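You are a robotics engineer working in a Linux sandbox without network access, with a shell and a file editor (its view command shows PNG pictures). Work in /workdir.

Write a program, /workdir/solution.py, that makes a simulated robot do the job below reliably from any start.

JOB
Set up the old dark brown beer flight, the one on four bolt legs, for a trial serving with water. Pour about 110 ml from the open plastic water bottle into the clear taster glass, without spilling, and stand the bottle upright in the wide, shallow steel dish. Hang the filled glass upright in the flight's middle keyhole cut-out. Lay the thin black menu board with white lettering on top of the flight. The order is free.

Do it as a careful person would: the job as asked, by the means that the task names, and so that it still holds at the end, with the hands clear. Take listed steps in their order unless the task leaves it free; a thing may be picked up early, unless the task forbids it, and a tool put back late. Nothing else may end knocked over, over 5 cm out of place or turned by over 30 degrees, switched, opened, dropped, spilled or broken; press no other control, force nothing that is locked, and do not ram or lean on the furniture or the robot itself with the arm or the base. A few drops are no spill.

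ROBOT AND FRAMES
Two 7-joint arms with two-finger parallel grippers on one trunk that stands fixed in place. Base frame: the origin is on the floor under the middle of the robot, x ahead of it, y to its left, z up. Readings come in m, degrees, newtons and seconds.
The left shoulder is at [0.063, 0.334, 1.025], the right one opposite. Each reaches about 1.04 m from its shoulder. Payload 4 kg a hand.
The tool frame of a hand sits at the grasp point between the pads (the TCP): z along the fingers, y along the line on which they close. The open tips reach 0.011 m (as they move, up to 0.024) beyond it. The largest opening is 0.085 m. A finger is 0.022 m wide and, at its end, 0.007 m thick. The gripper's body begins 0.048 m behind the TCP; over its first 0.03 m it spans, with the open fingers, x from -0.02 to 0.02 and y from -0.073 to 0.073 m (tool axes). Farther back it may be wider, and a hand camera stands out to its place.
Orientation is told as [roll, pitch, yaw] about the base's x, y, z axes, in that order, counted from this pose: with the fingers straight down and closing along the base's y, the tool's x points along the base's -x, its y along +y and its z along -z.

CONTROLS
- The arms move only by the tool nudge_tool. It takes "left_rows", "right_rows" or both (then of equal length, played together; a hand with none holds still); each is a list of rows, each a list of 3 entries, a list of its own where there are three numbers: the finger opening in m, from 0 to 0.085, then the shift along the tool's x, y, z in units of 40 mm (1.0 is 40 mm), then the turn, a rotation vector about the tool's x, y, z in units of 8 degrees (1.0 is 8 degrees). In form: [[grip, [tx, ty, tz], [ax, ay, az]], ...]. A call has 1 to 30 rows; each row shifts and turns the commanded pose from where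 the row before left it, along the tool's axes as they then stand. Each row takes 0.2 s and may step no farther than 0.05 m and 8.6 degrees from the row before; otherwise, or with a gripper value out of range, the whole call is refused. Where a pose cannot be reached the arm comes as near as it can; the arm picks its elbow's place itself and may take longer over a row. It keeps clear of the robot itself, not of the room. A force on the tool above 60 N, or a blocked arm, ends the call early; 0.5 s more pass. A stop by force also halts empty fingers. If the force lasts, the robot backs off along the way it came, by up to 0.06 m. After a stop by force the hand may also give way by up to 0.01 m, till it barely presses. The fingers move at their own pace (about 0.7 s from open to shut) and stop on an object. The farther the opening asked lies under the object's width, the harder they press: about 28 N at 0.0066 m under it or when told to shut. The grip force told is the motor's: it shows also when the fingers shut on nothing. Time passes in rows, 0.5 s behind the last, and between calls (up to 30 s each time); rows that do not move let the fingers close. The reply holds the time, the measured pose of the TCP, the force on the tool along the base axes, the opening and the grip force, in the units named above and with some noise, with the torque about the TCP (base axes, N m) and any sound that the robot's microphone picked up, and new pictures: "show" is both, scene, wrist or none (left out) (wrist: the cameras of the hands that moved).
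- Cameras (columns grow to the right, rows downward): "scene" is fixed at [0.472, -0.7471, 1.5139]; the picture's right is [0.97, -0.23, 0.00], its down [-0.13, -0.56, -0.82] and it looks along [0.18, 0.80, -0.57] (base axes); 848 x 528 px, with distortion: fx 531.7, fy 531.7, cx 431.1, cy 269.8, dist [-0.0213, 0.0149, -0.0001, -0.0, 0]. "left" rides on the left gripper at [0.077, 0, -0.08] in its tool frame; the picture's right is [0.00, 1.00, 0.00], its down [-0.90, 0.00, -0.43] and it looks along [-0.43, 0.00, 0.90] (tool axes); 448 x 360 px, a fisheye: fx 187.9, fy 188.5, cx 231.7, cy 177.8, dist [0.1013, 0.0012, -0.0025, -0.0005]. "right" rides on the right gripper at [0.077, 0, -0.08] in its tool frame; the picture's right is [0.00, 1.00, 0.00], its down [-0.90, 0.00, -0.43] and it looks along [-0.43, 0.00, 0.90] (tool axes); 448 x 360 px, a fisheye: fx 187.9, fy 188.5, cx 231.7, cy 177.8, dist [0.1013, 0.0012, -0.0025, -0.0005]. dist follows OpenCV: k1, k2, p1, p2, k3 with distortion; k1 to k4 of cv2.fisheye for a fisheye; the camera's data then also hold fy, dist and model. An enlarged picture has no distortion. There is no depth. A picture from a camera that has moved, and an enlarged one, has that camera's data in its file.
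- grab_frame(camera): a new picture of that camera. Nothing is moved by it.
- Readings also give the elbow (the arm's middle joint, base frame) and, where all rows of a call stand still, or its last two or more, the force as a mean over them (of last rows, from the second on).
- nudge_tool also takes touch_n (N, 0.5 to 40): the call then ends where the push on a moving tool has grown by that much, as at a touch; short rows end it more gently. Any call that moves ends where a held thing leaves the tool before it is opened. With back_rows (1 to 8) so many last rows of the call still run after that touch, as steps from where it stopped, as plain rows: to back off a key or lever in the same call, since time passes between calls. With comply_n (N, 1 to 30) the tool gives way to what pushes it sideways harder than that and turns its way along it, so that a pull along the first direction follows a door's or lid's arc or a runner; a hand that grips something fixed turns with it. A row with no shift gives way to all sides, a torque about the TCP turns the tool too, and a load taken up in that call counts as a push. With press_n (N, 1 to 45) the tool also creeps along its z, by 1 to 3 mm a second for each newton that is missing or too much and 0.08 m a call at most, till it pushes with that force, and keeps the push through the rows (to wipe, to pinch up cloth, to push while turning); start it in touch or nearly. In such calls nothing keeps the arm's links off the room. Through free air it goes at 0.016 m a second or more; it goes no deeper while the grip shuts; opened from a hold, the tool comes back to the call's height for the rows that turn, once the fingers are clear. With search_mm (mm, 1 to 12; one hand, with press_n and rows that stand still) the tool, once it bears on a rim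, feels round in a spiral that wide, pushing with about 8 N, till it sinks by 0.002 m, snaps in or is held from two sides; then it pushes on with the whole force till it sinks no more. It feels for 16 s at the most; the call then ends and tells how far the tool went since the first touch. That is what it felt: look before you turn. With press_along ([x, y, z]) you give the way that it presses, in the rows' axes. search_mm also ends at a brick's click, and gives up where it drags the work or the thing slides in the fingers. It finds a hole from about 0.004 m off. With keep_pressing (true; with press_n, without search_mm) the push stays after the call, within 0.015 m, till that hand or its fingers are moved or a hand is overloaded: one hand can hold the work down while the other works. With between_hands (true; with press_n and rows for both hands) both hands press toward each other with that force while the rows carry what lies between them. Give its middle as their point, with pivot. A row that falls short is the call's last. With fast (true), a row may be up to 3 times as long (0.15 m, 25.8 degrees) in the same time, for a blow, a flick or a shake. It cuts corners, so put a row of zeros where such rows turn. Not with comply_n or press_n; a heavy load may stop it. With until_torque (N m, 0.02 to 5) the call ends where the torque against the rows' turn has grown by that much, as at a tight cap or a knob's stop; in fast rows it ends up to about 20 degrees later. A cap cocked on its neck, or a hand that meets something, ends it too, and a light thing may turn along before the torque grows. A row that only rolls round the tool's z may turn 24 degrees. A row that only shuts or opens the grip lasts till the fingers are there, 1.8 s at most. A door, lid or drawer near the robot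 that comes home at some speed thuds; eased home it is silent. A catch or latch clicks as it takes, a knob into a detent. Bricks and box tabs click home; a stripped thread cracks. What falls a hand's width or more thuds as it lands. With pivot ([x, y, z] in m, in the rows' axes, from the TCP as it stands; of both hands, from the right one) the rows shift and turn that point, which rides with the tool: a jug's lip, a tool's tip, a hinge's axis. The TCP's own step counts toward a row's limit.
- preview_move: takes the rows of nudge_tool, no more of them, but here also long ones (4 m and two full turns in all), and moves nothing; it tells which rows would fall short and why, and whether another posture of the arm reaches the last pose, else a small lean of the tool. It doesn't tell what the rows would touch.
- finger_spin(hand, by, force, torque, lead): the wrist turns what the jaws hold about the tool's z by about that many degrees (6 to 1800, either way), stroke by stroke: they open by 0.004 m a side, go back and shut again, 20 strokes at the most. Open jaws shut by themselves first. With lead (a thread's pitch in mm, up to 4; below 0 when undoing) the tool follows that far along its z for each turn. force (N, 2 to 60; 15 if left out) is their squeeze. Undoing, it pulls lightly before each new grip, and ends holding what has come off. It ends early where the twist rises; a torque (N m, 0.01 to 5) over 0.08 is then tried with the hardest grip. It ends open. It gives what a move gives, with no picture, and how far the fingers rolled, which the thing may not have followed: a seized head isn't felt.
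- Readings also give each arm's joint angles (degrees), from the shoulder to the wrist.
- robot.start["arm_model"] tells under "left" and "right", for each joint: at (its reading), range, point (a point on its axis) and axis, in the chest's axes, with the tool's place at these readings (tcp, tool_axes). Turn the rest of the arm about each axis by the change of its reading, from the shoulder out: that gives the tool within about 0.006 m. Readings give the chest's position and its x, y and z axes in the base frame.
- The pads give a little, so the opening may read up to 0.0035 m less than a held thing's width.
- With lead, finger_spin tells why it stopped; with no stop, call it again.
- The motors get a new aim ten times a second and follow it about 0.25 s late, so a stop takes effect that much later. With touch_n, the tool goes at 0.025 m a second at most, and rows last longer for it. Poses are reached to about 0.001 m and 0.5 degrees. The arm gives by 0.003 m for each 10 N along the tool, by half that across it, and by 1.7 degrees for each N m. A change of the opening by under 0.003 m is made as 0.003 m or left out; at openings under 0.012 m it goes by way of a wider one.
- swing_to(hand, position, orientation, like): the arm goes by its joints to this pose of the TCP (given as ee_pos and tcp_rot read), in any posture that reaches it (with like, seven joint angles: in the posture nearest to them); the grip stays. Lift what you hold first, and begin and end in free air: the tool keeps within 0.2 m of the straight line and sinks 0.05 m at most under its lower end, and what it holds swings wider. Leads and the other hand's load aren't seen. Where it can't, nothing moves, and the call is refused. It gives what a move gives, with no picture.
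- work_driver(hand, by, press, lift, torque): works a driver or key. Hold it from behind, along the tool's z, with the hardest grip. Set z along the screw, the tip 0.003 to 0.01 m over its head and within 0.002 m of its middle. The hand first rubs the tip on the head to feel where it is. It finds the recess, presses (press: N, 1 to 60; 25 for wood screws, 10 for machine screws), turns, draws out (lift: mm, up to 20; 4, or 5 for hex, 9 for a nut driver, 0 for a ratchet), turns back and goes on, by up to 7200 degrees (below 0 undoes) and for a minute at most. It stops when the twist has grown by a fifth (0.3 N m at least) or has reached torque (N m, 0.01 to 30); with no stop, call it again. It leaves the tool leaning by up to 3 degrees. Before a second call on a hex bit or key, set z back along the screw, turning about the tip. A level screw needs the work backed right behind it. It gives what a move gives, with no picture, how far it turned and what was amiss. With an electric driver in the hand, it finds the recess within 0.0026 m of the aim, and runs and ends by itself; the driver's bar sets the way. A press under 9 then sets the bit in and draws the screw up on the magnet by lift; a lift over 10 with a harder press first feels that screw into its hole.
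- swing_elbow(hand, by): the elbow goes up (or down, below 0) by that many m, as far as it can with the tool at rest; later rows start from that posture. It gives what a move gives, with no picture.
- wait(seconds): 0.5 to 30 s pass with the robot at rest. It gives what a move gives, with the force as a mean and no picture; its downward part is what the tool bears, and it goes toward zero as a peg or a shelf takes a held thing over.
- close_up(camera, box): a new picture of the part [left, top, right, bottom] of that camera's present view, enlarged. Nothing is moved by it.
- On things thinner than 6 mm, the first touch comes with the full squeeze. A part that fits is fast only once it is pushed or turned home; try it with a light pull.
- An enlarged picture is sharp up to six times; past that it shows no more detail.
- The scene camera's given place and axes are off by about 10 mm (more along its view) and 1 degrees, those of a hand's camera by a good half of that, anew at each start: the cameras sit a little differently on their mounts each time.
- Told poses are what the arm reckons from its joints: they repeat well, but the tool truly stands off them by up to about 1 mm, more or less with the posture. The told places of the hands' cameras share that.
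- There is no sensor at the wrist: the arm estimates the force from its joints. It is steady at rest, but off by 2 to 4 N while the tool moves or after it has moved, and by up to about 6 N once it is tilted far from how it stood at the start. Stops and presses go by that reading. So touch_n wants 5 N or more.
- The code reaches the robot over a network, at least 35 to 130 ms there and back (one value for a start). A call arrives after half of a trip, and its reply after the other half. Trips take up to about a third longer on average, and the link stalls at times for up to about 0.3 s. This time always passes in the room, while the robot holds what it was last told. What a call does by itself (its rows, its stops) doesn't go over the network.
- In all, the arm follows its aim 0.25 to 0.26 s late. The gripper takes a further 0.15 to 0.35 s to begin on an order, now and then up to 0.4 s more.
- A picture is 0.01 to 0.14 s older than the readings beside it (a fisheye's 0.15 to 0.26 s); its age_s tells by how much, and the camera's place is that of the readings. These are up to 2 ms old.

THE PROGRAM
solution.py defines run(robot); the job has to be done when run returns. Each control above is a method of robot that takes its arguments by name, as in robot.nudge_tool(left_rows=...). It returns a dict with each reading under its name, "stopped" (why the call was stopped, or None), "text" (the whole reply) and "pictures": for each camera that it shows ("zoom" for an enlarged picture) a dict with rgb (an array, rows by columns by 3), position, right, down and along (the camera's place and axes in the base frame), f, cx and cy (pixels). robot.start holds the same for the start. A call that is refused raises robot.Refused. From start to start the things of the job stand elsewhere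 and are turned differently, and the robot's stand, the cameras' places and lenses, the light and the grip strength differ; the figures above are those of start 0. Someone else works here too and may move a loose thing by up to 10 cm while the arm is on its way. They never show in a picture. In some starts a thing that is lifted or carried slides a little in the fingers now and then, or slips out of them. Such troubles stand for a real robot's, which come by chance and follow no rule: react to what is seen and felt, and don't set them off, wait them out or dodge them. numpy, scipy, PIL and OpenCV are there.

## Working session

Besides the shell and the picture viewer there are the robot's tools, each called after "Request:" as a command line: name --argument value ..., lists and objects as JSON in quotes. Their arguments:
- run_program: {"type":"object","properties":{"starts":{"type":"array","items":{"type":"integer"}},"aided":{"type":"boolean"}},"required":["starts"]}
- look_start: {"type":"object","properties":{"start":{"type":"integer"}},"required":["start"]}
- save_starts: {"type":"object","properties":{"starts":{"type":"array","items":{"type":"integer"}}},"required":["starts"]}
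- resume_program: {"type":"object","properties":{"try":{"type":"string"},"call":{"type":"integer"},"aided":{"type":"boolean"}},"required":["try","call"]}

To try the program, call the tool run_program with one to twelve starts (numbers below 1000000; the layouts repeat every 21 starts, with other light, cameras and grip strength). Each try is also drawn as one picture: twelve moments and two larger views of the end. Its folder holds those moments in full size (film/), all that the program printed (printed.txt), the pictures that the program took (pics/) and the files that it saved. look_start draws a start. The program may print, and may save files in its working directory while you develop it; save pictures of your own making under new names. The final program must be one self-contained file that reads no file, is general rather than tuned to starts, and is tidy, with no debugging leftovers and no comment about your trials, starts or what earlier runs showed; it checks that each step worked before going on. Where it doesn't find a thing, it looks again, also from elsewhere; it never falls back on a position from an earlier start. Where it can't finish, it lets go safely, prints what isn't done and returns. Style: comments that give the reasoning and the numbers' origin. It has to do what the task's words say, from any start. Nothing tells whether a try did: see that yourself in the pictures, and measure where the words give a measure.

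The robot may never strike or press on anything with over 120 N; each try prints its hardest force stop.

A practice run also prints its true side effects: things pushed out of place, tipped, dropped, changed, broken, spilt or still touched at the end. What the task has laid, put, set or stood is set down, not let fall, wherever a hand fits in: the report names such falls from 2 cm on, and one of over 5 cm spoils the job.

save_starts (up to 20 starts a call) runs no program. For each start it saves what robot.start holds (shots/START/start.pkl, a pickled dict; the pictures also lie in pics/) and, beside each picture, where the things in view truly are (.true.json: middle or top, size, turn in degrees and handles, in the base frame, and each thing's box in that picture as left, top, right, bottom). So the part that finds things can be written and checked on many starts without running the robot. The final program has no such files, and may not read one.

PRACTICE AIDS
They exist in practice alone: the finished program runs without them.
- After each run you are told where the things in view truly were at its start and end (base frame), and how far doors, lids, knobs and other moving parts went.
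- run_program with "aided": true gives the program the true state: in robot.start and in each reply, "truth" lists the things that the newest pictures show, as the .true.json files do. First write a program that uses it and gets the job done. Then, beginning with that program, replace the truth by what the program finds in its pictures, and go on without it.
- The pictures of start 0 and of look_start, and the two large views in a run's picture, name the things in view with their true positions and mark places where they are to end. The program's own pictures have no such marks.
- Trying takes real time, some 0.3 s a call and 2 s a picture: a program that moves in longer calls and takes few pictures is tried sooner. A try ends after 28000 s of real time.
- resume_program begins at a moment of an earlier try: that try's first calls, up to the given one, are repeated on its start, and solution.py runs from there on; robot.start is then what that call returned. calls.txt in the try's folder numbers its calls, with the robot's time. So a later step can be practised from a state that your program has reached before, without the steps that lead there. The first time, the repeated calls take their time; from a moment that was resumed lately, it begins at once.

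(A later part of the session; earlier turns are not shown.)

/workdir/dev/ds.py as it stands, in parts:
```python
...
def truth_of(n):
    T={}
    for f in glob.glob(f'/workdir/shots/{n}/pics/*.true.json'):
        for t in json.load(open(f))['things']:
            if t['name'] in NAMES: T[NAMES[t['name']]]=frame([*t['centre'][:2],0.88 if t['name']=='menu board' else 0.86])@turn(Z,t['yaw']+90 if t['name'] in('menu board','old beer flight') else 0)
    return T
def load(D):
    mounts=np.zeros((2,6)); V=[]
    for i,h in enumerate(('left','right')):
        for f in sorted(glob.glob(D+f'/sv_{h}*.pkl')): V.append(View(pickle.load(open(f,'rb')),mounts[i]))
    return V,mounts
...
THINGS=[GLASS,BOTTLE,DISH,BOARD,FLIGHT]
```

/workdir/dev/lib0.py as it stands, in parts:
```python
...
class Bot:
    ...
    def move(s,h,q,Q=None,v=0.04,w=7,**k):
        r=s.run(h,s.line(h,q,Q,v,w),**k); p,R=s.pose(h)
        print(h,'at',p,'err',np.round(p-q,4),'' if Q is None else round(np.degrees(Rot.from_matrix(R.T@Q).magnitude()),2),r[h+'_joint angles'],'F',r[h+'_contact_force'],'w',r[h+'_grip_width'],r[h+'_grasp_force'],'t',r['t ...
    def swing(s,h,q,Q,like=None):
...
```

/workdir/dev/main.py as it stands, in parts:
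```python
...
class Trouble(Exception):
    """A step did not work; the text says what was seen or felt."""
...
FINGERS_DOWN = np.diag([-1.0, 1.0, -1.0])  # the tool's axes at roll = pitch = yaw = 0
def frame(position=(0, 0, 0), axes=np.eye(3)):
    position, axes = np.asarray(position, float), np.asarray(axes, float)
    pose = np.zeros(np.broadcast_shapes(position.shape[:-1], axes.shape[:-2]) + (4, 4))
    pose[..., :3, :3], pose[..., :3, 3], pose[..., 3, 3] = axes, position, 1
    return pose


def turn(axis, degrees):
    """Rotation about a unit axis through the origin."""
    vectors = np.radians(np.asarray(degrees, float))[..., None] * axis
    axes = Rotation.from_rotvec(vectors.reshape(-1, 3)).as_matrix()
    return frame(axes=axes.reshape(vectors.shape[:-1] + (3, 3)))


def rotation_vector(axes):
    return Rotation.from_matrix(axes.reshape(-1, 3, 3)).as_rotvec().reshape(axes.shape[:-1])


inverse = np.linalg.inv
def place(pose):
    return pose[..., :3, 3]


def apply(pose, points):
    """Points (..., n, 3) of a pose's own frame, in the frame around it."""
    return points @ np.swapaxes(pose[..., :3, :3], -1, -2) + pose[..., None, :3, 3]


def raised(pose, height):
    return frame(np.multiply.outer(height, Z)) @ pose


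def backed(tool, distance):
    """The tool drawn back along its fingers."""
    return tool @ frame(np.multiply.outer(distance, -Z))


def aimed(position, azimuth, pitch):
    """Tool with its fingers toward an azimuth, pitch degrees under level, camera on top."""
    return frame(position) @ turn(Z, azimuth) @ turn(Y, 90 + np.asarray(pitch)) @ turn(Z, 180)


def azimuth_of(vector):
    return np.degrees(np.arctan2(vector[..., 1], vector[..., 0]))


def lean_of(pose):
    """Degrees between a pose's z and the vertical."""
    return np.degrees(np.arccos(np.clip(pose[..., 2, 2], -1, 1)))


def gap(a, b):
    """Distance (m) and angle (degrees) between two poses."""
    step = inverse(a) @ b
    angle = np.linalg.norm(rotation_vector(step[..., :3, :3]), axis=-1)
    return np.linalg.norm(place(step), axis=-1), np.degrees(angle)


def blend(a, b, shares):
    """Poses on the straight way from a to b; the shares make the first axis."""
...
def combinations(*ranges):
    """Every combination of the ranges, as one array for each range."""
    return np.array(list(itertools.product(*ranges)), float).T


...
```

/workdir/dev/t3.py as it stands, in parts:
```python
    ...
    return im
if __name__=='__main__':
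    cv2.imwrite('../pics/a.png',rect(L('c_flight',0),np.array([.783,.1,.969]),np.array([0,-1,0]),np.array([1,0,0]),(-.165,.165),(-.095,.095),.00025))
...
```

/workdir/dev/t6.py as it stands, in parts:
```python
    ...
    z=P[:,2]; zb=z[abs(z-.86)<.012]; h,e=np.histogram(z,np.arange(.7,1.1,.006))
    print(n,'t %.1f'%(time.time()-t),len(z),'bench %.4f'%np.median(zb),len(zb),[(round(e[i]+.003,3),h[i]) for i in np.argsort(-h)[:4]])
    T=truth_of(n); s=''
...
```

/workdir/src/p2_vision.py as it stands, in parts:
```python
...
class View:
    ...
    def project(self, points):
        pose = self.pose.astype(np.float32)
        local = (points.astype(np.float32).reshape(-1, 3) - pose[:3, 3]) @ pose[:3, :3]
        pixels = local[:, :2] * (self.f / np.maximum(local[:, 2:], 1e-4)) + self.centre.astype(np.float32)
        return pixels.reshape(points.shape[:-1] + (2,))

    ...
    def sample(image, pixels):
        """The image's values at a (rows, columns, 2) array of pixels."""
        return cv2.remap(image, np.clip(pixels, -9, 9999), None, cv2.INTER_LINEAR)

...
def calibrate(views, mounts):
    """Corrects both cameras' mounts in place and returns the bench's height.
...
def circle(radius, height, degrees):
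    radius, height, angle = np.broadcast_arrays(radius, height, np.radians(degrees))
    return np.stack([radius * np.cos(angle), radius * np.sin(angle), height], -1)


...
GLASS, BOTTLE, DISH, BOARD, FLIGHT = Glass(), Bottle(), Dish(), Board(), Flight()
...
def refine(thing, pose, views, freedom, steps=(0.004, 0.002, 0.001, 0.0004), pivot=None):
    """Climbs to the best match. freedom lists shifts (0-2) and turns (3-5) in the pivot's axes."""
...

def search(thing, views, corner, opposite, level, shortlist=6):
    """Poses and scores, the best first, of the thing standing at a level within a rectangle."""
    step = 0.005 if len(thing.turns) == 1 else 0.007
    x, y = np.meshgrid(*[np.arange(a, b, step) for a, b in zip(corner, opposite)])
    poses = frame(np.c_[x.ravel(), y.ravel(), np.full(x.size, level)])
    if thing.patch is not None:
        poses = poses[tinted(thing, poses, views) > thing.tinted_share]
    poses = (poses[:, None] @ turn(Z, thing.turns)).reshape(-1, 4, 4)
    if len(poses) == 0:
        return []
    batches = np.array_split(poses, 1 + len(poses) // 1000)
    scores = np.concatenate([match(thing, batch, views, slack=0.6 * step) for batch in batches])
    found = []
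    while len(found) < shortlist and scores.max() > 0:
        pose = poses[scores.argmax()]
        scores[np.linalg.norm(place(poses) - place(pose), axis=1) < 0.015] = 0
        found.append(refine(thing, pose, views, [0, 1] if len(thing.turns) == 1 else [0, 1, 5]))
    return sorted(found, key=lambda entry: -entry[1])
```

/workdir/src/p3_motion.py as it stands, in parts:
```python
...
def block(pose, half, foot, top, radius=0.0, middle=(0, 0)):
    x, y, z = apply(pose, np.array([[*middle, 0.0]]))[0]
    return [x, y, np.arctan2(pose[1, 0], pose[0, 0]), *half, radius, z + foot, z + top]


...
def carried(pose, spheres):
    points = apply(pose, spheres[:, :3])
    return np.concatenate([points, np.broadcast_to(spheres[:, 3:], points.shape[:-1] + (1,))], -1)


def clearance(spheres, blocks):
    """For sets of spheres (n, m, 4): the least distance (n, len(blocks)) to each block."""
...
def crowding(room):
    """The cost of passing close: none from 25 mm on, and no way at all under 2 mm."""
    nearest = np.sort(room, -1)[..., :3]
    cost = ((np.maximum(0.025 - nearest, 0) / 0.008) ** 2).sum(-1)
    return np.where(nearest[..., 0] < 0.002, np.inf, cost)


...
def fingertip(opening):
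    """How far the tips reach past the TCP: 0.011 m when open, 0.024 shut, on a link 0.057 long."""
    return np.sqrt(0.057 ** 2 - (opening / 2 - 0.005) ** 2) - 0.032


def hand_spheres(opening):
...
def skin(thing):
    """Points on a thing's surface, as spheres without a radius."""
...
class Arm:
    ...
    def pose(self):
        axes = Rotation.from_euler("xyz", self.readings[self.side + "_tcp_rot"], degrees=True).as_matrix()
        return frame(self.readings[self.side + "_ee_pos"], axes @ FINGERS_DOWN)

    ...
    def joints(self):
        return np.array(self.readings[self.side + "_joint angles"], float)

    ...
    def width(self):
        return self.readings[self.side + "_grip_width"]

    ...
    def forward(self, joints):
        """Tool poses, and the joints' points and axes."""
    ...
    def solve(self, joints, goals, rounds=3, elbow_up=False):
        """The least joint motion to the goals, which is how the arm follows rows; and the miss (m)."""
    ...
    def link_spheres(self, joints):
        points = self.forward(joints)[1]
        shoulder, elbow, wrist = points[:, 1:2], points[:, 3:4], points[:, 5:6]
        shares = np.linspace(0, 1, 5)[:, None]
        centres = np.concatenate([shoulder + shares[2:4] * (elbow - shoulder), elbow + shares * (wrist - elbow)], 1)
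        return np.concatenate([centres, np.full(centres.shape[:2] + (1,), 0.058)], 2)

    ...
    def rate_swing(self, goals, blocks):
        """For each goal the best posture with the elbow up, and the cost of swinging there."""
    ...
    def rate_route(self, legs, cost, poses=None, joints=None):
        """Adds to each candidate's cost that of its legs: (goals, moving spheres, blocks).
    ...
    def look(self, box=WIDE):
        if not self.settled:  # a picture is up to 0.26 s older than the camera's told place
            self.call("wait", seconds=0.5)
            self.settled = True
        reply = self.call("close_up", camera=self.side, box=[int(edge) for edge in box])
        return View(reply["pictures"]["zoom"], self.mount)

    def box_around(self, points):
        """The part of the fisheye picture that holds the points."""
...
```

```bash
cd /workdir/src; cat > p4_job.py <<'EOF'


# --------------------------------------------------------------------------
# The water in the glass
# --------------------------------------------------------------------------

class Gauge:
    """Reads the water's height on the glass's inner wall against a picture from before the pour."""

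    HEIGHTS = np.arange(0.008, 0.1, 0.0004)

    def __init__(self, pose, view):
        facing = azimuth_of(place(view.pose) - place(pose))
        around = facing + np.r_[-60:61:2, 120:241:2]  # the near wall, then the far one
        radius = np.interp(self.HEIGHTS, *np.transpose(GLASS.bore))
        self.wall = place(pose) + circle(radius[:, None], self.HEIGHTS[:, None], around)
        self.before = self.unrolled(view)

    def unrolled(self, view):
        return view.sample(view.log, view.project(self.wall)).mean(2)

    @staticmethod
    def volume(height):
        """Millilitres in the bore, a cut-off cone, up to a height."""
        floor, a = GLASS.bore[0]
        b = np.interp(height, *np.transpose(GLASS.bore))
        return 1e6 * np.pi / 3 * max(height - floor, 0) * (a * a + a * b + b * b)

    def read(self, view):
        """Millilitres, or None if no waterline shows.

        The surface looks darker than the water under it, so the unrolled wall has a level
        step at its height. The median along the wall drops the stream, splashes and glints.
        """
        steps = gaussian_filter(self.unrolled(view) - self.before, (2, 1), order=(1, 0))
        near, far = (np.median(half, 1) for half in np.split(steps, 2, 1))
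        line = -near + 0.5 * abs(far)
        note('gauge %.1f near %.4f far %.4f' % (self.volume(self.HEIGHTS[line.argmax()]), -near[line.argmax()], far[line.argmax()]))
        return self.volume(self.HEIGHTS[line.argmax()]) if line.max() > 0.008 else None


# --------------------------------------------------------------------------
# The job
# --------------------------------------------------------------------------

PORTION = 110      # ml
HOVER = 0.31       # m over the bench: a swing may sink 0.05, and the bottle stands 0.213 tall
OFFCUT = 0.02      # m: the height of the wood that the menu board lies on
DISH_FLOOR = 0.002
SEAT = 0.046       # m over the bench: the glass's foot when its taper bears in a keyhole
LEAST_MATCH = {GLASS: 0.35, BOTTLE: 0.3, DISH: 0.4, BOARD: 0.8, FLIGHT: 0.4}

# The left hand's poses for the first look (position, azimuth, pitch); the right one's are mirrored.
SURVEY = [((0.45, 0.22, 1.22), 20, 72), ((0.65, 0.13, 1.2), -10, 70),
          ((0.53, 0.14, 1.2), -50, 48), ((0.47, 0.14, 1.19), -5, 48)]
PARKED = (0.42, 0.34, 1.22), 0, 65

# The furniture around the flight, in its frame: (x from, to), (y from, to), (foot, top).
FURNITURE = [((-0.135, 0.22), (0.275, 0.42), (0.25, 0.36)),   # work light
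             ((-0.09, 0.09), (-0.67, -0.335), (0, 0.125)),    # oak flight
             ((0.155, 0.45), (-0.3, 0.23), (0, 0.17)),        # toolbox
             ((0.065, 0.1), (-0.33, 0.25), (0, 0.04)),        # rail
             ((0.2, 0.5), (0.3, 0.4), (0, 0.8))]              # side panel

# Tilt of the bottle and height of its lip over the glass's rim. The lip comes down as fast
# as the bottle's foot swings clear of the glass and the bench. By the bottle's shape, water
# up to its shoulder starts to run at 73 degrees, and every degree more gives about 22 ml.
POUR_PATH = [(0, 0.26), (20, 0.245), (45, 0.17), (60, 0.09), (70, 0.045), (77, 0.025), (95, 0.025)]
READY = 70


def cheapest(cost, what):
    note('%s: %d of %d, cost %.1f' % (what, np.isfinite(cost).sum(), len(cost), cost.min()))
    if not np.isfinite(cost.min()):
        raise Trouble(f"there is no clear way to {what}")
    return int(cost.argmin())


class Job:
    def __init__(self, robot):
        self.readings = dict(robot.start)
        self.mounts = np.zeros((2, 6))
        self.left = Arm(robot, "left", self.readings, self.mounts[0])
        self.right = Arm(robot, "right", self.readings, self.mounts[1])
        self.bench = None
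        self.at = {}        # where each thing was last seen
        self.lost = set()   # things that have to be searched for
        self.furniture, self.offcut = [], []
        self.water = 0.0

    def other(self, arm):
        return self.right if arm is self.left else self.left

    def thing_blocks(self, without=()):
        blocks = []
        for thing, pose in self.at.items():
            if thing in without or thing in (self.left.thing, self.right.thing):
                continue
            if thing is BOTTLE:  # its body, and its neck
                blocks += [block(pose, (0, 0), 0, 0.16, 0.032), block(pose, (0, 0), 0, thing.height, 0.023)]
            elif isinstance(thing, Round):
                blocks.append(block(pose, (0, 0), 0, thing.height, thing.profile[-1][1]))
            else:
                blocks.append(block(pose, thing.half, 0, thing.height))
        return blocks

    def blocks(self, arm, without=()):
        """All that the arm has to keep clear of."""
        bench = block(frame(self.bench * Z), (0.4, 1), -0.5, 0, middle=(0.7, 0))
        offcut = [] if BOARD in without else self.offcut
        return np.r_[[bench] + self.furniture + offcut + self.thing_blocks(without), self.other(arm).blocks()]

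    # ---- finding things

    def levels(self, thing):
        """The heights at which a thing's foot can rest, that of the last sighting first."""
        heights = {BOARD: (OFFCUT, 0, FLIGHT.height), GLASS: (0, SEAT)}.get(thing, (0,))
        last = place(self.at[thing])[2] - self.bench if thing in self.at else heights[0]
        return [self.bench + height for height in sorted(heights, key=lambda height: abs(height - last))]

    def plausible(self, thing, pose):
        """Keyholes, the bottle and the dish are round too: the glass is not among them, but in a keyhole."""
        if thing is not GLASS:
            return True
        if place(pose)[2] > self.bench + SEAT / 2:
            return np.linalg.norm((place(pose) - place(self.at[FLIGHT] @ self.seat()))[:2]) < 0.01
        blocks = self.thing_blocks(without=(GLASS, BOARD)) + self.furniture
        return clearance(np.r_[place(pose) + 0.03 * Z, 0.01][None, None], blocks).min() > 0

    def detect(self, thing, views, corner=(0.32, -0.48), opposite=(0.97, 0.42)):
        """Notes where the views show the thing, if they do."""
        for level in self.levels(thing):
            found = search(thing, views, corner, opposite, level, lambda pose: self.plausible(thing, pose))
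            note('detect %s at %.3f: %s' % (thing.name, level, [round(float(s), 2) for _, s in found]), thing=thing, pose=found[0][0] if found else None, views=views)
            if found and found[0][1] > LEAST_MATCH[thing]:
                pose = found[0][0]
                if thing is BOARD:  # it may lie on anything; its length in the picture tells its height
                    pose = refine(thing, pose, views, [0, 1, 2, 5], steps=(0.001, 0.0004))[0]
                    if abs(level - self.bench - OFFCUT) < 0.005:
                        self.offcut = [block(pose, (0.02, 0.1), -OFFCUT, 0)]
                self.at[thing] = pose
                self.lost.discard(thing)
                return True
        self.lost.add(thing)
        return False

    def survey(self):
        """Both hands look over the bench from above everything on it."""
        arms = self.left, self.right
        views = [arm.look((100, 80, 364, 300)) for arm in arms]
        for number, (position, azimuth, pitch) in enumerate(SURVEY):
            for arm in arms:
                goal = aimed(np.multiply(position, (1, arm.sign, 1)), arm.sign * azimuth, pitch)
                if number == 0:  # elbow up and camera ahead, which leaves the wrist room to roll
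                    arm.swing(goal, (10, 0, 0, 80, 10, 85, -45))
                else:
                    arm.go(goal)
            views += [arm.look((100, 20, 364, 240)) for arm in arms]
        self.bench = calibrate(views, self.mounts)
        note('bench %.4f' % self.bench, mounts=self.mounts)
        if not self.detect(FLIGHT, views):
            raise Trouble("the dark brown flight does not show")
        self.furniture = [block(self.at[FLIGHT], (np.ptp(x) / 2, np.ptp(y) / 2), *z, middle=(np.mean(x), np.mean(y)))
                          for x, y, z in FURNITURE]
        for thing in (DISH, BOTTLE, BOARD, GLASS):
            self.detect(thing, views)

    def find(self, thing):
        """Looks for a lost thing with a free hand, from above and from several sides."""
        arm = self.left if self.left.thing is None else self.right
        self.park(self.other(arm))
        middle = place(self.at[thing])[:2] if thing in self.at else (0.62, 0)
        azimuth, pitch, back = combinations(range(-90, 91, 30), (45, 65), (0.06, 0.14, 0.22))
        goals = aimed(np.r_[middle, self.bench + HOVER + 0.03] - circle(back, 0, azimuth), azimuth, pitch)
        # The camera looks 25 degrees lower than the fingers point, from 0.44 m over the bench.
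        cost = ((back - 0.44 / np.tan(np.radians(pitch + 25))) / 0.08) ** 2
        views = []
        for _ in range(4):
            joints, swing = arm.rate_swing(goals, self.blocks(arm))
            best = cheapest(cost + swing, f"look for the {thing.name}")
            arm.swing(goals[best], joints[best])
            views.append(arm.look())
            cost = cost + 6 * (abs(azimuth - azimuth[best]) < 45)
            if len(views) > 1 and self.detect(thing, views):
                return
        raise Trouble(f"the {thing.name} does not show from any side")

    def look_again(self, thing, arm):
        """Takes a fresh look at a thing. If it is no longer where it was, the step starts over."""
        before = self.at[thing]
        reach = (thing.profile[-1][1],) * 2 if thing in (GLASS, DISH) else getattr(thing, "half", (0.032, 0.032))
        corners = combinations(*[(-half - 0.025, half + 0.025) for half in reach], (0, thing.height)).T
        # Someone may have moved it by 0.1 m, so if the close look fails a wide one follows.
        for box, span in ((arm.box_around(apply(before, corners)), 0.03), (arm.WIDE, 0.13)):
            if self.detect(thing, [arm.look(box)], place(before)[:2] - span, place(before)[:2] + span):
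                break
        else:
            raise Trouble(f"the {thing.name} is no longer where it was")
        distance, angle = gap(before, self.at[thing])
        if distance > 0.01 or min(angle, 180 - angle) > 6:
            raise Trouble(f"the {thing.name} is {distance:.3f} m from where it was")

    # ---- taking and putting

    def withdraw(self, arm):
        """Takes a hand up to where it can swing: first back along its fingers, as far as needed."""
        back = np.array([0, 0.04, 0.08, 0.12] if arm.thing is None else [0.0])
        away = backed(arm.aim, back)
        up = raised(away, np.maximum(self.bench + HOVER - place(away)[:, 2], 0))
        if place(up[0])[2] - place(arm.aim)[2] < 0.005:
            return
        cost = arm.rate_route([(up, arm.body(), self.blocks(arm))], back * 10, away)[0]
        best = cost.argmin() if np.isfinite(cost.min()) else len(back) // 2
        arm.go(away[best], up[best])

    def park(self, arm):
        """Puts an empty hand out of the other one's way."""
        position, azimuth, pitch = PARKED
        goal = aimed(np.multiply(position, (1, arm.sign, 1)), azimuth, pitch)
        if arm.thing is None and gap(arm.aim, goal)[0] > 0.01:
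            self.withdraw(arm)
            joints, cost = arm.rate_swing(goal[None], self.blocks(arm))
            arm.swing(goal, joints[cheapest(cost, "park the hand")])

    def take(self, arm, thing, grips, cost, stops, opening, width):
        """Picks a thing up by the best of the grips (tool poses in its frame).

        The hand stops at the given distances to look again, and the fingers have to end
        about the given width apart.
        """
        self.park(self.other(arm))
        self.withdraw(arm)
        tools, hand = self.at[thing] @ grips, hand_spheres(opening)
        near = backed(tools, stops[0])
        hover = raised(near, np.maximum(self.bench + HOVER - place(near)[:, 2], 0))
        everything, others = self.blocks(arm), self.blocks(arm, without=(thing,))
        joints, swing = arm.rate_swing(hover, everything)
        legs = [(near, hand, everything), (backed(tools, 0.005), hand, others), (raised(tools, 0.1), hand, others)]
        best = cheapest(arm.rate_route(legs, cost + swing, hover, joints)[0], f"take the {thing.name}")
        note('grip az %.0f pitch %.0f joints %s' % (azimuth_of(tools[best][:3, 2]), lean_of(tools[best]) - 90, joints[best].round()))
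        arm.swing(hover[best], joints[best])
        arm.opening = opening
        for back in stops:
            arm.go(backed(self.at[thing] @ grips[best], back))
            self.look_again(thing, arm)
        arm.go(self.at[thing] @ grips[best], pace=(0.015, 4))
        arm.set_opening(width - 0.015)  # from 0.0066 m under the width on, the grip is the hardest
        note('width %.4f force %.1f' % (arm.width, self.readings[arm.side + '_grasp_force']))
        if abs(arm.width - width) > 0.006:
            arm.set_opening(OPEN)
            self.lost.add(thing)
            raise Trouble(f"the fingers did not close on the {thing.name}")
        arm.thing, arm.grip = thing, grips[best]
        arm.go(raised(arm.aim, 0.03), pace=(0.008, 4))
        self.check_grip(arm)

    def check_grip(self, arm):
        """Makes sure that the thing is still held, and measures how it sits in the fingers."""
        thing = arm.thing
        if arm.width < arm.opening + 0.004:
            self.at[thing] = arm.pose @ inverse(arm.grip)
            raise Trouble(f"the {thing.name} has slipped out of the fingers")
        expected = arm.pose @ inverse(arm.grip)
        view = arm.look(arm.box_around(apply(expected, skin(thing)[:, :3] * [1.4, 1.4, 1.04])))
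        pose, score = refine(thing, expected, [view], [0, 2, 4], pivot=arm.pose)
        change = inverse(arm.pose) @ pose @ arm.grip
        note('in hand %s score %.2f shift %s turn %.1f width %.4f' % (thing.name, score, (place(change) * 1000).round(1), np.degrees(rotation_vector(change[:3, :3])[1]), arm.width), thing=thing, pose=pose, views=[view], tool=arm.pose, grip=arm.grip)

    def put(self, arm, support, spots, cost, over, sink, opening):
        """Sets the held thing down at the best of the spots (its poses in the support's frame).

        It is brought to a height over the spot, the support is looked at again, and it is
        lowered till it touches or has gone sink past the spot.
        """
        thing = arm.thing
        spot, level, swerve = combinations(range(len(spots)), (0.07, 0.145, 0.25), (0, -0.12, 0.12))
        spot = spot.astype(int)
        goals = self.at[support] @ spots[spot] @ arm.grip
        height_now = place(arm.aim @ inverse(arm.grip))[2] - self.bench
        start = raised(arm.aim, np.maximum(level - height_now, 0))
        end = raised(goals, np.maximum(level - place(spots[spot])[:, 2], over))
        middle = blend(start, end, [0.5])[0]
        middle[:, :3, 3] += circle(swerve, 0, azimuth_of(place(end) - place(start)) + 90)
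        body, blocks = arm.body(), self.blocks(arm)
        legs = [(way, body, blocks) for way in (start, middle, end, raised(goals, over))]
        legs += [(raised(way, 0.008), hand_spheres(opening), blocks) for way in (goals, backed(goals, 0.08))]
        cost = cost[spot] + 12 * level + 15 * abs(swerve)
        best = cheapest(arm.rate_route(legs, cost)[0], f"put the {thing.name} down")
        note('put spot %d level %.2f swerve %.2f az %.0f lean %.0f' % (spot[best], level[best], swerve[best], azimuth_of(goals[best][:3, 2]), lean_of(spots[spot[best]])))
        arm.go(start[best], *([middle[best]] if swerve[best] else []), end[best], raised(goals[best], over))
        self.look_again(support, arm)
        self.check_grip(arm)
        resting = self.at[support] @ spots[spot[best]]
        arm.go(raised(resting @ arm.grip, over), raised(resting @ arm.grip, 0.012), pace=(0.008, 3))
        self.check_grip(arm)
        goal = resting @ arm.grip
        arm.go(raised(goal, 0.008), pace=(0.004, 2))
        # At 1.5 mm a row the stop, which acts 0.25 s late, lets the push grow by 6 N more at most.
        touched = arm.follow(raised(goal, np.arange(0.0065, -sink - 0.0001, -0.0015)), touch_n=7)
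        short = place(arm.pose)[2] - place(goal)[2]
        note('down: %s short %.4f joints %s' % (touched, short, arm.joints))
        if short > 0.006:
            arm.go(raised(goal, over), pace=(0.008, 3))
            raise Trouble(f"the {thing.name} touched {short:.3f} m too early")
        arm.set_opening(opening)
        self.at[thing] = frame(place(resting), self.at[support][:3, :3] @ turn(Z, azimuth_of(spots[spot[best]][:3, 0]))[:3, :3])
        arm.thing = arm.grip = None
        arm.go(backed(arm.aim, 0.09), pace=(0.015, 4))
        self.look_again(thing, arm)

    # ---- the menu board

    def board_is_laid(self):
        """It lies level on the flight and leaves the middle keyhole free."""
        x, y, z = apply(inverse(self.at[FLIGHT]) @ self.at[BOARD], BOARD.rim[:, 0]).T
        clear = np.hypot(x - FLIGHT.keyhole_x, y).min() > FLIGHT.keyhole_radius + 0.003
        return clear and abs(z - FLIGHT.height).max() < 0.008 and x.max() < 0.09 and abs(y).max() < 0.15

    def lay_board(self):
        """Pinches the board by its long edges and lays it on the strip behind the keyholes."""
        arm, width = self.left, 2 * BOARD.half[0]
        if arm.thing is None:
            if self.board_is_laid():
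                return
            # The hand leans along the board, which keeps its camera over it and its wrist low.
            side, lean, offset = combinations((1, -1), (0, 12, 25), (0, 0.03))
            under = np.clip(place(self.at[BOARD])[2] - self.bench - 0.001, -0.0003, 0.005)
            reach = fingertip(width) * np.cos(np.radians(lean)) + 0.011 * np.sin(np.radians(lean))
            grips = aimed(np.c_[0 * side, side * offset, reach - under], -90 * side, 90 - lean)
            cost = abs(lean - 25) / 10 + (offset == 0) if under > 0.004 else lean + (offset > 0)
            self.take(arm, BOARD, grips, cost, stops=(0.12, 0.05), opening=width + 0.024, width=width)
        # To reach far, the hand has to tip forward. Then the near finger comes down on the
        # flight first, and the board settles from there: by 0.02 m at 30 degrees.
        half_turn, tip = combinations((0, 180), range(0, 33, 4))
        spots = frame(0.034 * X) @ turn(Y, -tip) @ turn(Z, half_turn)
        fingers = carried(spots @ arm.grip, hand_spheres(width))
        lowest = np.minimum((fingers[..., 2] - fingers[..., 3]).min(1), apply(spots, BOARD.rim[:, 0])[..., 2].min(1))
        spots = raised(spots, FLIGHT.height + 0.001 - lowest)
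        self.put(arm, FLIGHT, spots, tip / 3, over=0.04, sink=0, opening=width + 0.012)
        if not self.board_is_laid():
            raise Trouble("the menu board does not lie where it should")

    # ---- the bottle

    def pouring(self, tilt, heading, hand):
        """The tool's pose with the bottle tilted toward a heading; hand is the fingers' azimuth from it.

        The lip stays 8 mm short of the glass's middle, as the stream curves forward.
        """
        grip = self.right.grip
        lip = frame((-0.008, 0, GLASS.height + np.interp(tilt, *np.transpose(POUR_PATH))))
        bottle = lip @ turn(Y, tilt) @ frame((-0.011, 0, -BOTTLE.height))
        spin = turn(Z, hand - azimuth_of(np.cross(Z, grip[:3, 1])))
        return frame(place(self.at[GLASS])) @ turn(Z, heading) @ bottle @ spin @ grip

    def plan_pour(self):
        """Chooses the heading of the pour, and the place from which the left hand watches it."""
        arm, watcher, glass = self.right, self.left, place(self.at[GLASS])
        # The bottle tips mostly by a roll of the wrist, so the pads bear its weight by their shape.
        heading, hand = combinations(range(-180, 180, 15), (-85, -70, -55, 55, 70, 85))
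        route = [self.pouring(tilt, heading, hand) for tilt, _ in POUR_PATH]
        route.insert(0, np.broadcast_to(raised(arm.aim, place(route[0][0])[2] - place(arm.aim)[2]), route[0].shape))
        body, blocks = arm.body(), self.blocks(arm)
        cost, postures = arm.rate_route([(way, body, blocks) for way in route], 2.0 * (abs(hand) < 60))

        azimuth, back, height = combinations(range(-150, 91, 15), (0.15, 0.19), (0.1, 0.14))
        spots = aimed(glass + circle(-back, height, azimuth), azimuth, 20)
        hover = raised(spots, HOVER - height)
        everything = self.blocks(watcher)
        joints, watching = watcher.rate_swing(hover, everything)
        watching += 20 * (height - 0.1) + 20 * (back - 0.15)
        watching = watcher.rate_route([(spots, watcher.body(), everything)], watching, hover, joints)[0]
        # The line of sight to the final waterline has to be free, and a little beyond it too.
        eyes, waterline = place(spots @ watcher.camera), glass + 0.065 * Z
        sight = eyes[:, None] + np.linspace(0.3, 1.3, 11)[:, None] * (waterline - eyes)[:, None]
        sight = np.concatenate([sight, np.full(sight.shape[:2] + (1,), 0.012)], 2)
        watching += crowding(clearance(sight[:, :8], self.thing_blocks(without=(GLASS,)) + self.furniture))
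        watchers = np.concatenate([carried(spots, watcher.body()), watcher.link_spheres(watcher.solve(joints, spots, 8)[0])], 1)

        totals = np.full((len(cost), len(spots)), np.inf)
        for i in np.argsort(cost)[:min(12, np.isfinite(cost).sum())]:
            ways = [(route[k][i], postures[k][i]) for k in range(len(route))]
            ways += [(blend(ways[0][0], ways[1][0], [0.5])[0], (ways[0][1] + ways[1][1]) / 2)]
            swept = arm.blocks(*map(np.array, zip(*ways)))
            tipped = arm.blocks(*map(np.array, zip(*ways[-4:-1])))
            totals[i] = cost[i] + watching + crowding(clearance(watchers, swept) - 0.01)
            totals[i] += 0.5 * crowding(clearance(sight, tipped) + 0.005)
        i, j = np.unravel_index(cheapest(totals.ravel(), "pour and watch"), totals.shape)
        note('pour heading %.0f hand %.0f cost %.1f; watch az %.0f back %.2f height %.2f cost %.1f; end joints %s' % (heading[i], hand[i], cost[i], azimuth[j], back[j], height[j], watching[j], postures[-1][i].round()))
        return (heading[i], hand[i]), route[0][i], (hover[j], joints[j], spots[j])

    def pour(self):
        arm, watcher = self.right, self.left
        if abs(self.water - PORTION) < 8 or self.water > PORTION:
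            return
        if arm.thing is None:
            self.take_bottle()
        self.withdraw(watcher)
        way, lifted, (hover, joints, spot) = self.plan_pour()
        watcher.swing(hover, joints)
        watcher.go(spot)
        self.look_again(GLASS, watcher)
        arm.go(lifted, self.pouring(0, *way))
        try:
            for start, end in ((0, 45), (45, READY)):
                self.check_grip(arm)
                self.look_again(GLASS, watcher)
                self.tip(way, start, end)
            self.check_grip(arm)
            self.look_again(GLASS, watcher)
            arm.go(self.pouring(READY, *way))
            self.dose(way)
        finally:
            if arm.thing is BOTTLE:
                self.tip(way, lean_of(arm.aim @ inverse(arm.grip)), 0)

    def tip(self, way, start, end):
        """Tilts the bottle along the pouring path, easing in and out at 3 degrees a row at most."""
        shares = np.linspace(0, 1, 2 + int(abs(end - start) / 2))[1:]
        tilts = start + (end - start) * shares ** 2 * (3 - 2 * shares)
        self.right.go(self.pouring(start, *way))
        stopped = self.right.follow([self.pouring(tilt, *way) for tilt in tilts])
        if stopped:
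            raise Trouble(f"the right arm stopped: {stopped}")

    def dose(self, way):
        """Tilts on in small steps while the left hand's camera reads the level."""
        arm, watcher = self.right, self.left
        box = watcher.box_around(apply(self.at[GLASS], skin(GLASS)[:, :3] * [1.3, 1.3, 1.05]))
        gauge = Gauge(self.at[GLASS], watcher.look(box))
        tilt, record = READY, []

        def measure():
            view = watcher.look(box)
            volume = gauge.read(view)
            self.water = self.water if volume is None else volume
            record.append((self.readings["t"], self.water))
            note('t %.2f tilt %.2f real %.2f water %.1f' % (self.readings['t'], tilt, lean_of(arm.pose @ inverse(arm.grip)), self.water), thing=GLASS, pose=self.at[GLASS], views=[view])

        def tilt_to(*tilts):
            stopped = arm.follow([self.pouring(angle, *way) for angle in tilts])
            if stopped:
                raise Trouble(f"the right arm stopped: {stopped}")

        for _ in range(4):
            while True:
                measure()
                (then, before), (now, water) = record[max(len(record) - 3, 0)], record[-1]
                flow = max(water - before, 0) / max(now - then, 0.5)
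                # From a picture to the end of the stream 0.7 s pass.
                if water + 0.7 * flow > PORTION - 2:
                    break
                if tilt >= POUR_PATH[-1][0]:
                    raise Trouble("the bottle runs dry")
                # The stream is let thin out toward the end: at 4 ml/s a late stop adds little.
                wanted = np.clip((PORTION - water) / 4, 4, 12)
                tilt += 1.0 if water < 2 else 0.5 if flow < 0.8 * wanted else 0
                tilt_to(tilt)
            tilt_to(tilt - 4, tilt - 7)
            arm.call("wait", seconds=2)
            measure()
            if self.water > PORTION - 6:
                return
            tilt_to(*np.linspace(tilt - 6, tilt - 1, 6))
            tilt -= 1
            record.clear()

    def take_bottle(self):
        # The pads lie just under the shoulder, high enough to pass over the flights beside it.
        azimuth, pitch, height = combinations(range(-45, 91, 7), (20, 30), (0.11, 0.125))
        grips = aimed(np.outer(height, Z), azimuth, pitch)
        cost = (pitch - 20) / 5 + (height - 0.11) * 40 + (azimuth / 60) ** 2
        self.take(self.right, BOTTLE, grips, cost, stops=(0.16, 0.1, 0.06), opening=OPEN, width=0.063)

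    def bottle_is_in_dish(self):
        return np.linalg.norm((place(self.at[BOTTLE]) - place(self.at[DISH]))[:2]) < 0.03

    def stand_bottle(self):
        arm = self.right
        if arm.thing is None:
            if self.bottle_is_in_dish():
                return
            self.take_bottle()
        self.park(self.left)
        azimuth = np.arange(-45, 136, 10)
        spots = frame(DISH_FLOOR * Z) @ turn(Z, azimuth - azimuth_of(arm.grip[:3, 2]))
        self.put(arm, DISH, spots, abs(azimuth - azimuth_of(arm.aim[:3, 2])) / 90, over=0.065, sink=0.005, opening=OPEN)
        if not self.bottle_is_in_dish():
            raise Trouble("the bottle does not stand in the dish")

    # ---- the glass

    @staticmethod
    def seat():
        return frame((FLIGHT.keyhole_x, 0, SEAT))

    def glass_is_hung(self):
        return np.linalg.norm(place(self.at[GLASS]) - place(self.at[FLIGHT] @ self.seat())) < 0.008

    def hang_glass(self):
        """Holds the glass just under its rim and lowers it into the keyhole from above."""
        arm = self.left
        if arm.thing is None:
            if self.glass_is_hung():
                return
            azimuth, pitch = combinations(range(-120, 76, 10), (25, 35, 45))
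            # As low as it can be with the fingertips 4 mm over the plank when the glass hangs.
            below = 0.011 * np.cos(np.radians(pitch)) + fingertip(0.064) * np.sin(np.radians(pitch))
            grips = aimed(np.outer(FLIGHT.height - SEAT + 0.004 + below, Z), azimuth, pitch)
            grips = frame(axes=self.at[GLASS][:3, :3].T) @ grips
            cost = abs(pitch - 30) / 10 + ((azimuth + 20) / 70) ** 2
            self.take(arm, GLASS, grips, cost, stops=(0.12, 0.06), opening=OPEN, width=0.063)
        azimuth = np.arange(-80, 41, 10)
        spots = self.seat() @ turn(Z, azimuth - azimuth_of(arm.grip[:3, 2]))
        over = FLIGHT.height - SEAT + 0.03
        self.put(arm, FLIGHT, spots, abs(azimuth - azimuth_of(arm.aim[:3, 2])) / 90, over=over, sink=0, opening=OPEN)
        if not self.glass_is_hung():
            raise Trouble("the glass does not hang in the middle keyhole")

    def run(self):
        self.survey()
        for step in (self.lay_board, self.pour, self.stand_bottle, self.hang_glass):
            for _ in range(3):
                try:
                    for thing in list(self.lost):
                        self.find(thing)
                    step()
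                    break
                except Trouble as trouble:
                    print("TROUBLE", step.__name__, trouble)
            else:
                return
        for arm in (self.left, self.right):
            self.withdraw(arm)


def run(robot):
    Job(robot).run()
EOF
python3 - <<'EOF'
s=open('/workdir/src/p2_vision.py').read()
s=s.replace('''def search(thing, views, corner, opposite, level, shortlist=6):''','''def search(thing, views, corner, opposite, level, plausible):''')
s=s.replace('''    while len(found) < shortlist and scores.max() > 0:''','''    while len(found) < 6 and scores.max() > 0:''')
s=s.replace('''        found.append(refine(thing, pose, views, [0, 1] if len(thing.turns) == 1 else [0, 1, 5]))
''','''        if plausible(pose):
            found.append(refine(thing, pose, views, [0, 1] if len(thing.turns) == 1 else [0, 1, 5]))
''')
open('/workdir/src/p2_vision.py','w').write(s)
EOF
cat > p0_note.py <<'EOF'
def note(text, **data):
    pass


EOF
cd ..; cat > dev/wrap.py <<'EOF'
# development wrapper: logs notes, saves views, compares with the truth
import sys,pickle,traceback,time
import numpy as np, cv2
import main
from main import *
NAMES={'water bottle':'bottle','taster glass':'glass','steel parts dish':'dish','menu board':'menu board','old beer flight':'flight'}
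def run(robot,hook=None):
    log=open('log.txt','w'); job=Job(robot); n=[0]; truth={}; calls=[0]
    np.set_printoptions(precision=4,suppress=True,linewidth=170)
    pickle.dump(robot.start,open('start.pkl','wb'))
    def note(text,**d):
        if d.get('views'):
            n[0]+=1; th=d['thing']
            pickle.dump(dict(text=text,thing=th.name,pose=d['pose'],tool=d.get('tool'),grip=d.get('grip'),truth=job.readings.get('truth'),at={k.name:v for k,v in job.at.items()},bench=job.bench,
               views=[dict(rgb=v.rgb,f=v.f,cx=v.centre[0],cy=v.centre[1],position=place(v.told),right=v.told[:3,0],down=v.told[:3,1],along=v.told[:3,2],mount=v.mount.copy()) for v in d['views']] if len(d['views'])<6 or th is FLIGHT else None),open('n%03d.pkl'%n[0],'wb'))
            text='[%d] '%n[0]+text
            if d['pose'] is not None and not text.split('] ')[1].startswith('t '):
                text+=' pos %s'%place(d['pose']).round(4)
                for t in job.readings.get('truth') or []:
                    if NAMES.get(t['name'])==th.name:
                        text+=' err %s tilt %s'%(((apply(d['pose'],np.array([[0,0,t['size'][2]/2 if th is not FLIGHT else .099]]))[0]-t['centre'])*1000).round(1),t['tilt'])
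        log.write('c%d %.1f %s\n'%(calls[0],job.readings['t'],text)); log.flush()
    main.note=note
    oc=Arm.call
    def call(self,control,**a):
        calls[0]+=1; r=oc(self,control,**a)
        if r.get('stopped'): note('STOPPED %s: %s'%(control,r['stopped']))
        if 'sound' in r.get('text','').lower() or 'heard' in r.get('text','').lower(): note('SOUND '+r['text'][-200:])
        return r
    Arm.call=call
    import builtins
    def pr(*a): note(' '.join(map(str,a))); builtins.print(*a)
    main.print=pr
    if hook: hook(job)
    else: job.run()
    note('end cpu %.0f'%time.process_time())
EOF
cat > solution.py <<'EOF'
import sys
sys.path.insert(0,'/workdir/dev')
from wrap import run
EOF
cat > dev/plan_test.py <<'EOF'
# dry run of the planner on a layout, with a fake robot that follows my own kinematics
from ds import *
import main
class Fake:
    class Refused(Exception): pass
    def __init__(s,n): s.start=pickle.load(open(f'/workdir/shots/{n}/start.pkl','rb'))
def dry(n,shift=None,verbose=True):
    job=Job(Fake(n)); T=truth_of(n)
    for m in range(n+21,40,21):
        for k,v in truth_of(m).items(): T.setdefault(k,v)
    out=[]; main.note=lambda t,**d: out.append(t)
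    job.bench=.86
    for th in THINGS: job.at[th]=T[th.name]
    job.furniture=[block(job.at[FLIGHT],(np.ptp(x)/2,np.ptp(y)/2),*z,middle=(np.mean(x),np.mean(y))) for x,y,z in FURNITURE]
    if shift: shift(job)
    job.offcut=[block(job.at[BOARD],(0.02,0.1),-OFFCUT,0)]
    def setq(a,q):
        p=a.forward(q[None])[0][0]; job.readings[a.side+'_joint angles']=q; job.readings[a.side+'_ee_pos']=place(p)
        job.readings[a.side+'_tcp_rot']=Rotation.from_matrix(p[:3,:3]@FINGERS_DOWN).as_euler('xyz',degrees=True)
    for a in(job.left,job.right):
        def swing(goal,q,a=a): setq(a,a.solve(np.array(q,float)[None],goal[None],20)[0][0]); a.aim=goal
        def follow(poses,a=a,**k):
            q=a.joints[None]
            for p in poses: q,m=a.solve(q,p[None],2)
            setq(a,q[0]); a.aim=poses[-1]
            if m[0]>.004: return 'short'
        def set_opening(o,a=a): a.opening=o; job.readings[a.side+'_grip_width']=o if o>.06 else o+.014
        a.swing,a.follow,a.set_opening=swing,follow,set_opening
        p,az,pi=SURVEY[-1]; swing(aimed(np.multiply(p,(1,a.sign,1)),a.sign*az,pi),(10,0,0,80,10,55,-45))
    job.look_again=lambda *a:None; job.check_grip=lambda *a:None
    def dose(way): job.tip(way,READY,88); job.water=110
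    job.dose=dose
    t=time.time(); res='ok'
    try:
        for st in(job.lay_board,job.pour,job.stand_bottle,job.hang_glass): st()
        for a in(job.left,job.right): job.withdraw(a)
    except Trouble as e: res='FAIL %s'%e
    return res,out,time.time()-t,job
if __name__=='__main__':
    for n in map(int,sys.argv[2:]):
        res,out,t,job=dry(n)
        if sys.argv[1]=='v': print(n,res,'%.0fs'%t); print('\n'.join(out))
        else: print(n,res,'%.0fs'%t,' | '.join(o.split(': ')[1].replace(' of ','/').replace(', cost','') for o in out if ', cost' in o and 'park' not in o))
EOF
cd dev; python3 plan_test.py v 0
```

```text
0 FAIL the menu board does not lie where it should 1s
park the hand: 1 of 1, cost 0.1
take the menu board: 9 of 12, cost 0.7
grip az -90 pitch 65 joints [ -7.  26.  -0.  56. -25. 101.  93.]
width 0.0490 force 0.1
put the menu board down: 12 of 162, cost 12.3
put spot 5 level 0.14 swerve 0.00 az -54 lean 20
down: None short 0.0005 joints [  5.9598  54.7891   0.1578  35.6099 -24.7255  69.0467  93.3062]
```

```bash
cd /workdir/src; python3 - <<'EOF'
s=open('p4_job.py').read()
old=s[s.index("        self.at[thing] = frame(place(resting), self.at[support]"):s.index("        arm.thing = arm.grip = None\n        arm.go(backed(arm.aim, 0.09)")]
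s=s.replace(old,"        self.let_rest(thing, resting)\n")
s=s.replace('''    def plausible(self, thing, pose):''','''    def let_rest(self, thing, pose):
        """Expects a thing that was let go at a pose to stand level under it."""
        x, y, z = place(pose)
        level = max([self.bench] + [level for level in self.levels(thing) if level < z + 0.01])
        self.at[thing] = frame((x, y, level)) @ turn(Z, azimuth_of(pose[:3, 0]))

    def plausible(self, thing, pose):''')
s=s.replace("over=0.04, sink=0, opening=width + 0.012","over=0.025, sink=0, opening=width + 0.012")
open('p4_job.py','w').write(s)
EOF
cd ../dev; python3 plan_test.py v 0;  python3 plan_test.py q $(seq 1 20)
```

```text
0 ok 5s
park the hand: 1 of 1, cost 0.1
take the menu board: 9 of 12, cost 0.7
grip az -90 pitch 65 joints [ -7.  26.  -0.  56. -25. 101.  93.]
width 0.0490 force 0.1
put the menu board down: 14 of 162, cost 12.3
put spot 5 level 0.14 swerve 0.00 az -54 lean 20
down: None short 0.0005 joints [  5.9737  54.7877   0.2077  35.6114 -24.7714  69.0531  93.321 ]
park the hand: 1 of 1, cost 0.4
take the bottle: 27 of 80, cost 2.2
grip az -31 pitch 20 joints [  46.   35.    1.   73.   74.   72. -103.]
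width 0.0620 force 0.1
pour and watch: 104 of 9792, cost 2.0
pour heading 75 hand -85 cost 1.2; watch az -75 back 0.15 height 0.10 cost 0.8; end joints [ 58.  54.   4.  87.  85.  86. -44.]
park the hand: 1 of 1, cost 0.5
put the bottle down: 37 of 171, cost 1.1
put spot 1 level 0.07 swerve 0.00 az -35 lean 0
down: None short -0.0040 joints [  45.9668   33.3635    3.7502  130.531    95.4277   65.4718 -163.0771]
park the hand: 1 of 1, cost 0.4
take the glass: 36 of 60, cost 1.1
grip az -10 pitch 35 joints [ 43.   4.  -0. 104.  53.  34. -69.]
width 0.0620 force 0.1
put the glass down: 70 of 117, cost 2.8
put spot 9 level 0.14 swerve 0.00 az 10 lean 0
down: None short 0.0005 joints [ 42.9218  39.4828  18.7847  86.9687  64.9618  24.7073 -96.6044]
1 ok 6s 8/12 2.9 | 7/162 15.4 | 44/80 1.3 | 90/9792 6.8 | 94/171 1.8 | 43/60 1.2 | 87/117 2.5
2 ok 6s 7/12 1.4 | 7/162 15.4 | 49/80 1.2 | 102/9792 1.7 | 75/171 1.2 | 44/60 0.9 | 87/117 2.5
3 ok 5s 9/12 0.7 | 15/162 12.3 | 62/80 1.7 | 140/9792 1.9 | 60/171 1.2 | 44/60 1.1 | 75/117 3.4
4 FAIL the left arm stopped: short 1s 10/12 0.7 | 33/162 9.2
5 ok 5s 9/12 0.7 | 20/162 12.3 | 36/80 1.2 | 93/9792 1.8 | 37/171 1.1 | 45/60 1.1 | 80/117 2.5
6 ok 4s 10/12 0.8 | 20/162 12.3 | 37/80 1.3 | 107/9792 2.0 | 57/171 1.0 | 20/60 1.2 | 69/117 2.8
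7 ok 5s 7/12 1.4 | 7/162 15.4 | 39/80 1.6 | 63/9792 11.5 | 90/171 1.6 | 35/60 1.1 | 63/117 2.6
8 ok 7s 8/12 3.0 | 7/162 15.4 | 40/80 2.5 | 173/9792 1.8 | 96/171 1.7 | 46/60 1.3 | 87/117 2.5
9 ok 5s 10/12 0.8 | 26/162 12.3 | 58/80 1.8 | 48/9792 2.5 | 69/171 1.3 | 41/60 1.4 | 90/117 2.5
10 ok 4s 8/12 3.0 | 5/162 15.4 | 54/80 1.1 | 117/9792 2.5 | 71/171 1.3 | 43/60 1.0 | 72/117 2.7
11 ok 4s 10/12 0.8 | 20/162 12.3 | 46/80 2.1 | 133/9792 1.8 | 108/171 0.8 | 44/60 1.2 | 80/117 2.5
12 ok 4s 10/12 0.8 | 19/162 12.3 | 48/80 1.3 | 62/9792 2.5 | 87/171 1.2 | 41/60 1.0 | 68/117 3.2
13 ok 5s 10/12 0.8 | 26/162 12.3 | 32/80 1.7 | 96/9792 2.0 | 57/171 1.2 | 45/60 1.2 | 81/117 2.5
14 FAIL the left arm stopped: short 1s 12/12 2.1 | 27/162 12.3
15 ok 4s 12/12 2.2 | 26/162 12.3 | 52/80 1.0 | 107/9792 1.8 | 54/171 0.9 | 30/60 1.0 | 67/117 2.8
16 ok 4s 12/12 2.2 | 33/162 12.3 | 36/80 1.4 | 52/9792 2.3 | 126/171 1.0 | 43/60 1.3 | 87/117 2.5
17 FAIL the left arm stopped: short 1s 10/12 0.7 | 33/162 9.2
18 ok 4s 10/12 0.8 | 26/162 12.3 | 52/80 1.1 | 131/9792 1.9 | 38/171 1.3 | 43/60 1.4 | 89/117 2.5
19 ok 3s 9/12 0.7 | 20/162 12.3 | 32/80 1.7 | 145/9792 2.0 | 36/171 1.1 | 41/60 1.1 | 90/117 2.5
20 ok 3s 9/12 0.7 | 15/162 12.3 | 39/80 1.2 | 56/9792 1.8 | 87/171 1.2 | 29/60 1.1 | 69/117 2.7
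```

```bash
cd /workdir/src; python3 - <<'EOF'
s=open('p4_job.py').read()
old=s[s.index("    def withdraw(self, arm):"):s.index("    def park(self, arm):")]
s=s.replace(old,'''    def withdraw(self, arm):
        """Takes a hand up to where it can swing: back along its fingers, then up and, if far out, inward."""
        if place(arm.aim)[2] > self.bench + HOVER - 0.005:
            return
        back, inward = combinations((0, 0.04, 0.08, 0.12) if arm.thing is None else (0,), (0, 0.07, 0.14))
        away = backed(arm.aim, back)
        up = raised(away, np.maximum(self.bench + HOVER - place(away)[:, 2], 0))
        up[:, :3, 3] -= circle(inward, 0, azimuth_of(place(arm.aim) - arm.points[0]))
        cost = arm.rate_route([(up, arm.body(), self.blocks(arm))], 10 * (back + inward), away)[0]
        # With something close all round, the way the hand came is the safest.
        best = cost.argmin() if np.isfinite(cost.min()) else np.lexsort((inward, -back))[0]
        arm.go(away[best], up[best])

''')
s=s.replace("for way in (goals, backed(goals, 0.08))]","for way in (goals, backed(goals, leave))]")
s=s.replace("arm.go(backed(arm.aim, 0.09), pace=(0.015, 4))","arm.go(backed(arm.aim, leave), pace=(0.015, 4))")
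s=s.replace("def put(self, arm, support, spots, cost, over, sink, opening):","def put(self, arm, support, spots, cost, over, sink, opening, leave):")
s=s.replace("sink=0, opening=width + 0.012)","sink=0, opening=width + 0.012, leave=0.04)")
s=s.replace("sink=0.005, opening=OPEN)","sink=0.005, opening=OPEN, leave=0.08)")
s=s.replace("sink=0, opening=OPEN)","sink=0, opening=OPEN, leave=0.08)")
open('p4_job.py','w').write(s)
EOF
cd ../dev; python3 plan_test.py v 4 14 | grep -v park | head -30
```

```text
4 ok 6s
take the menu board: 10 of 12, cost 0.7
grip az -90 pitch 65 joints [ -8.  18.  -0.  67. -25.  98.  95.]
width 0.0490 force 0.2
put the menu board down: 36 of 162, cost 9.2
put spot 3 level 0.14 swerve 0.00 az -66 lean 12
down: None short 0.0005 joints [  5.9509  52.571   -0.1396  38.8391 -24.338   75.3099  90.1199]
take the bottle: 49 of 80, cost 2.1
grip az 4 pitch 20 joints [ 37.   2.  -1. 120. -76. -33.  60.]
width 0.0620 force 0.1
pour and watch: 94 of 9792, cost 1.8
pour heading 0 hand 70 cost 1.0; watch az -105 back 0.15 height 0.10 cost 0.7; end joints [ -31.   38.  -32.  117.  133.  -74. -138.]
put the bottle down: 73 of 171, cost 1.7
put spot 12 level 0.07 swerve 0.00 az 75 lean 0
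down: None short -0.0040 joints [-57.9545  41.0185 -31.7595 114.3421 127.8225 -65.8533 -37.5906]
take the glass: 41 of 60, cost 1.2
grip az -20 pitch 35 joints [ 84.   3.  -0. 105.  59.  59. -91.]
width 0.0620 force 0.2
put the glass down: 87 of 117, cost 2.8
put spot 9 level 0.14 swerve 0.00 az 10 lean 0
down: None short 0.0005 joints [  50.9294   35.6599   24.9547   96.2016   69.931    23.3211 -105.444 ]
14 ok 6s
take the menu board: 12 of 12, cost 2.1
grip az -90 pitch 65 joints [-18.  29.  -0.  50. -25. 108. 102.]
width 0.0490 force 0.2
put the menu board down: 30 of 162, cost 12.3
put spot 5 level 0.14 swerve 0.00 az -54 lean 20
down: None short 0.0005 joints [ -3.1985  54.1236  -1.3233  37.0794 -26.1634  71.9492 101.5584]
take the bottle: 43 of 80, cost 1.2
grip az 18 pitch 20 joints [ 31.   9.   0. 113. -47. -16.  41.]
```

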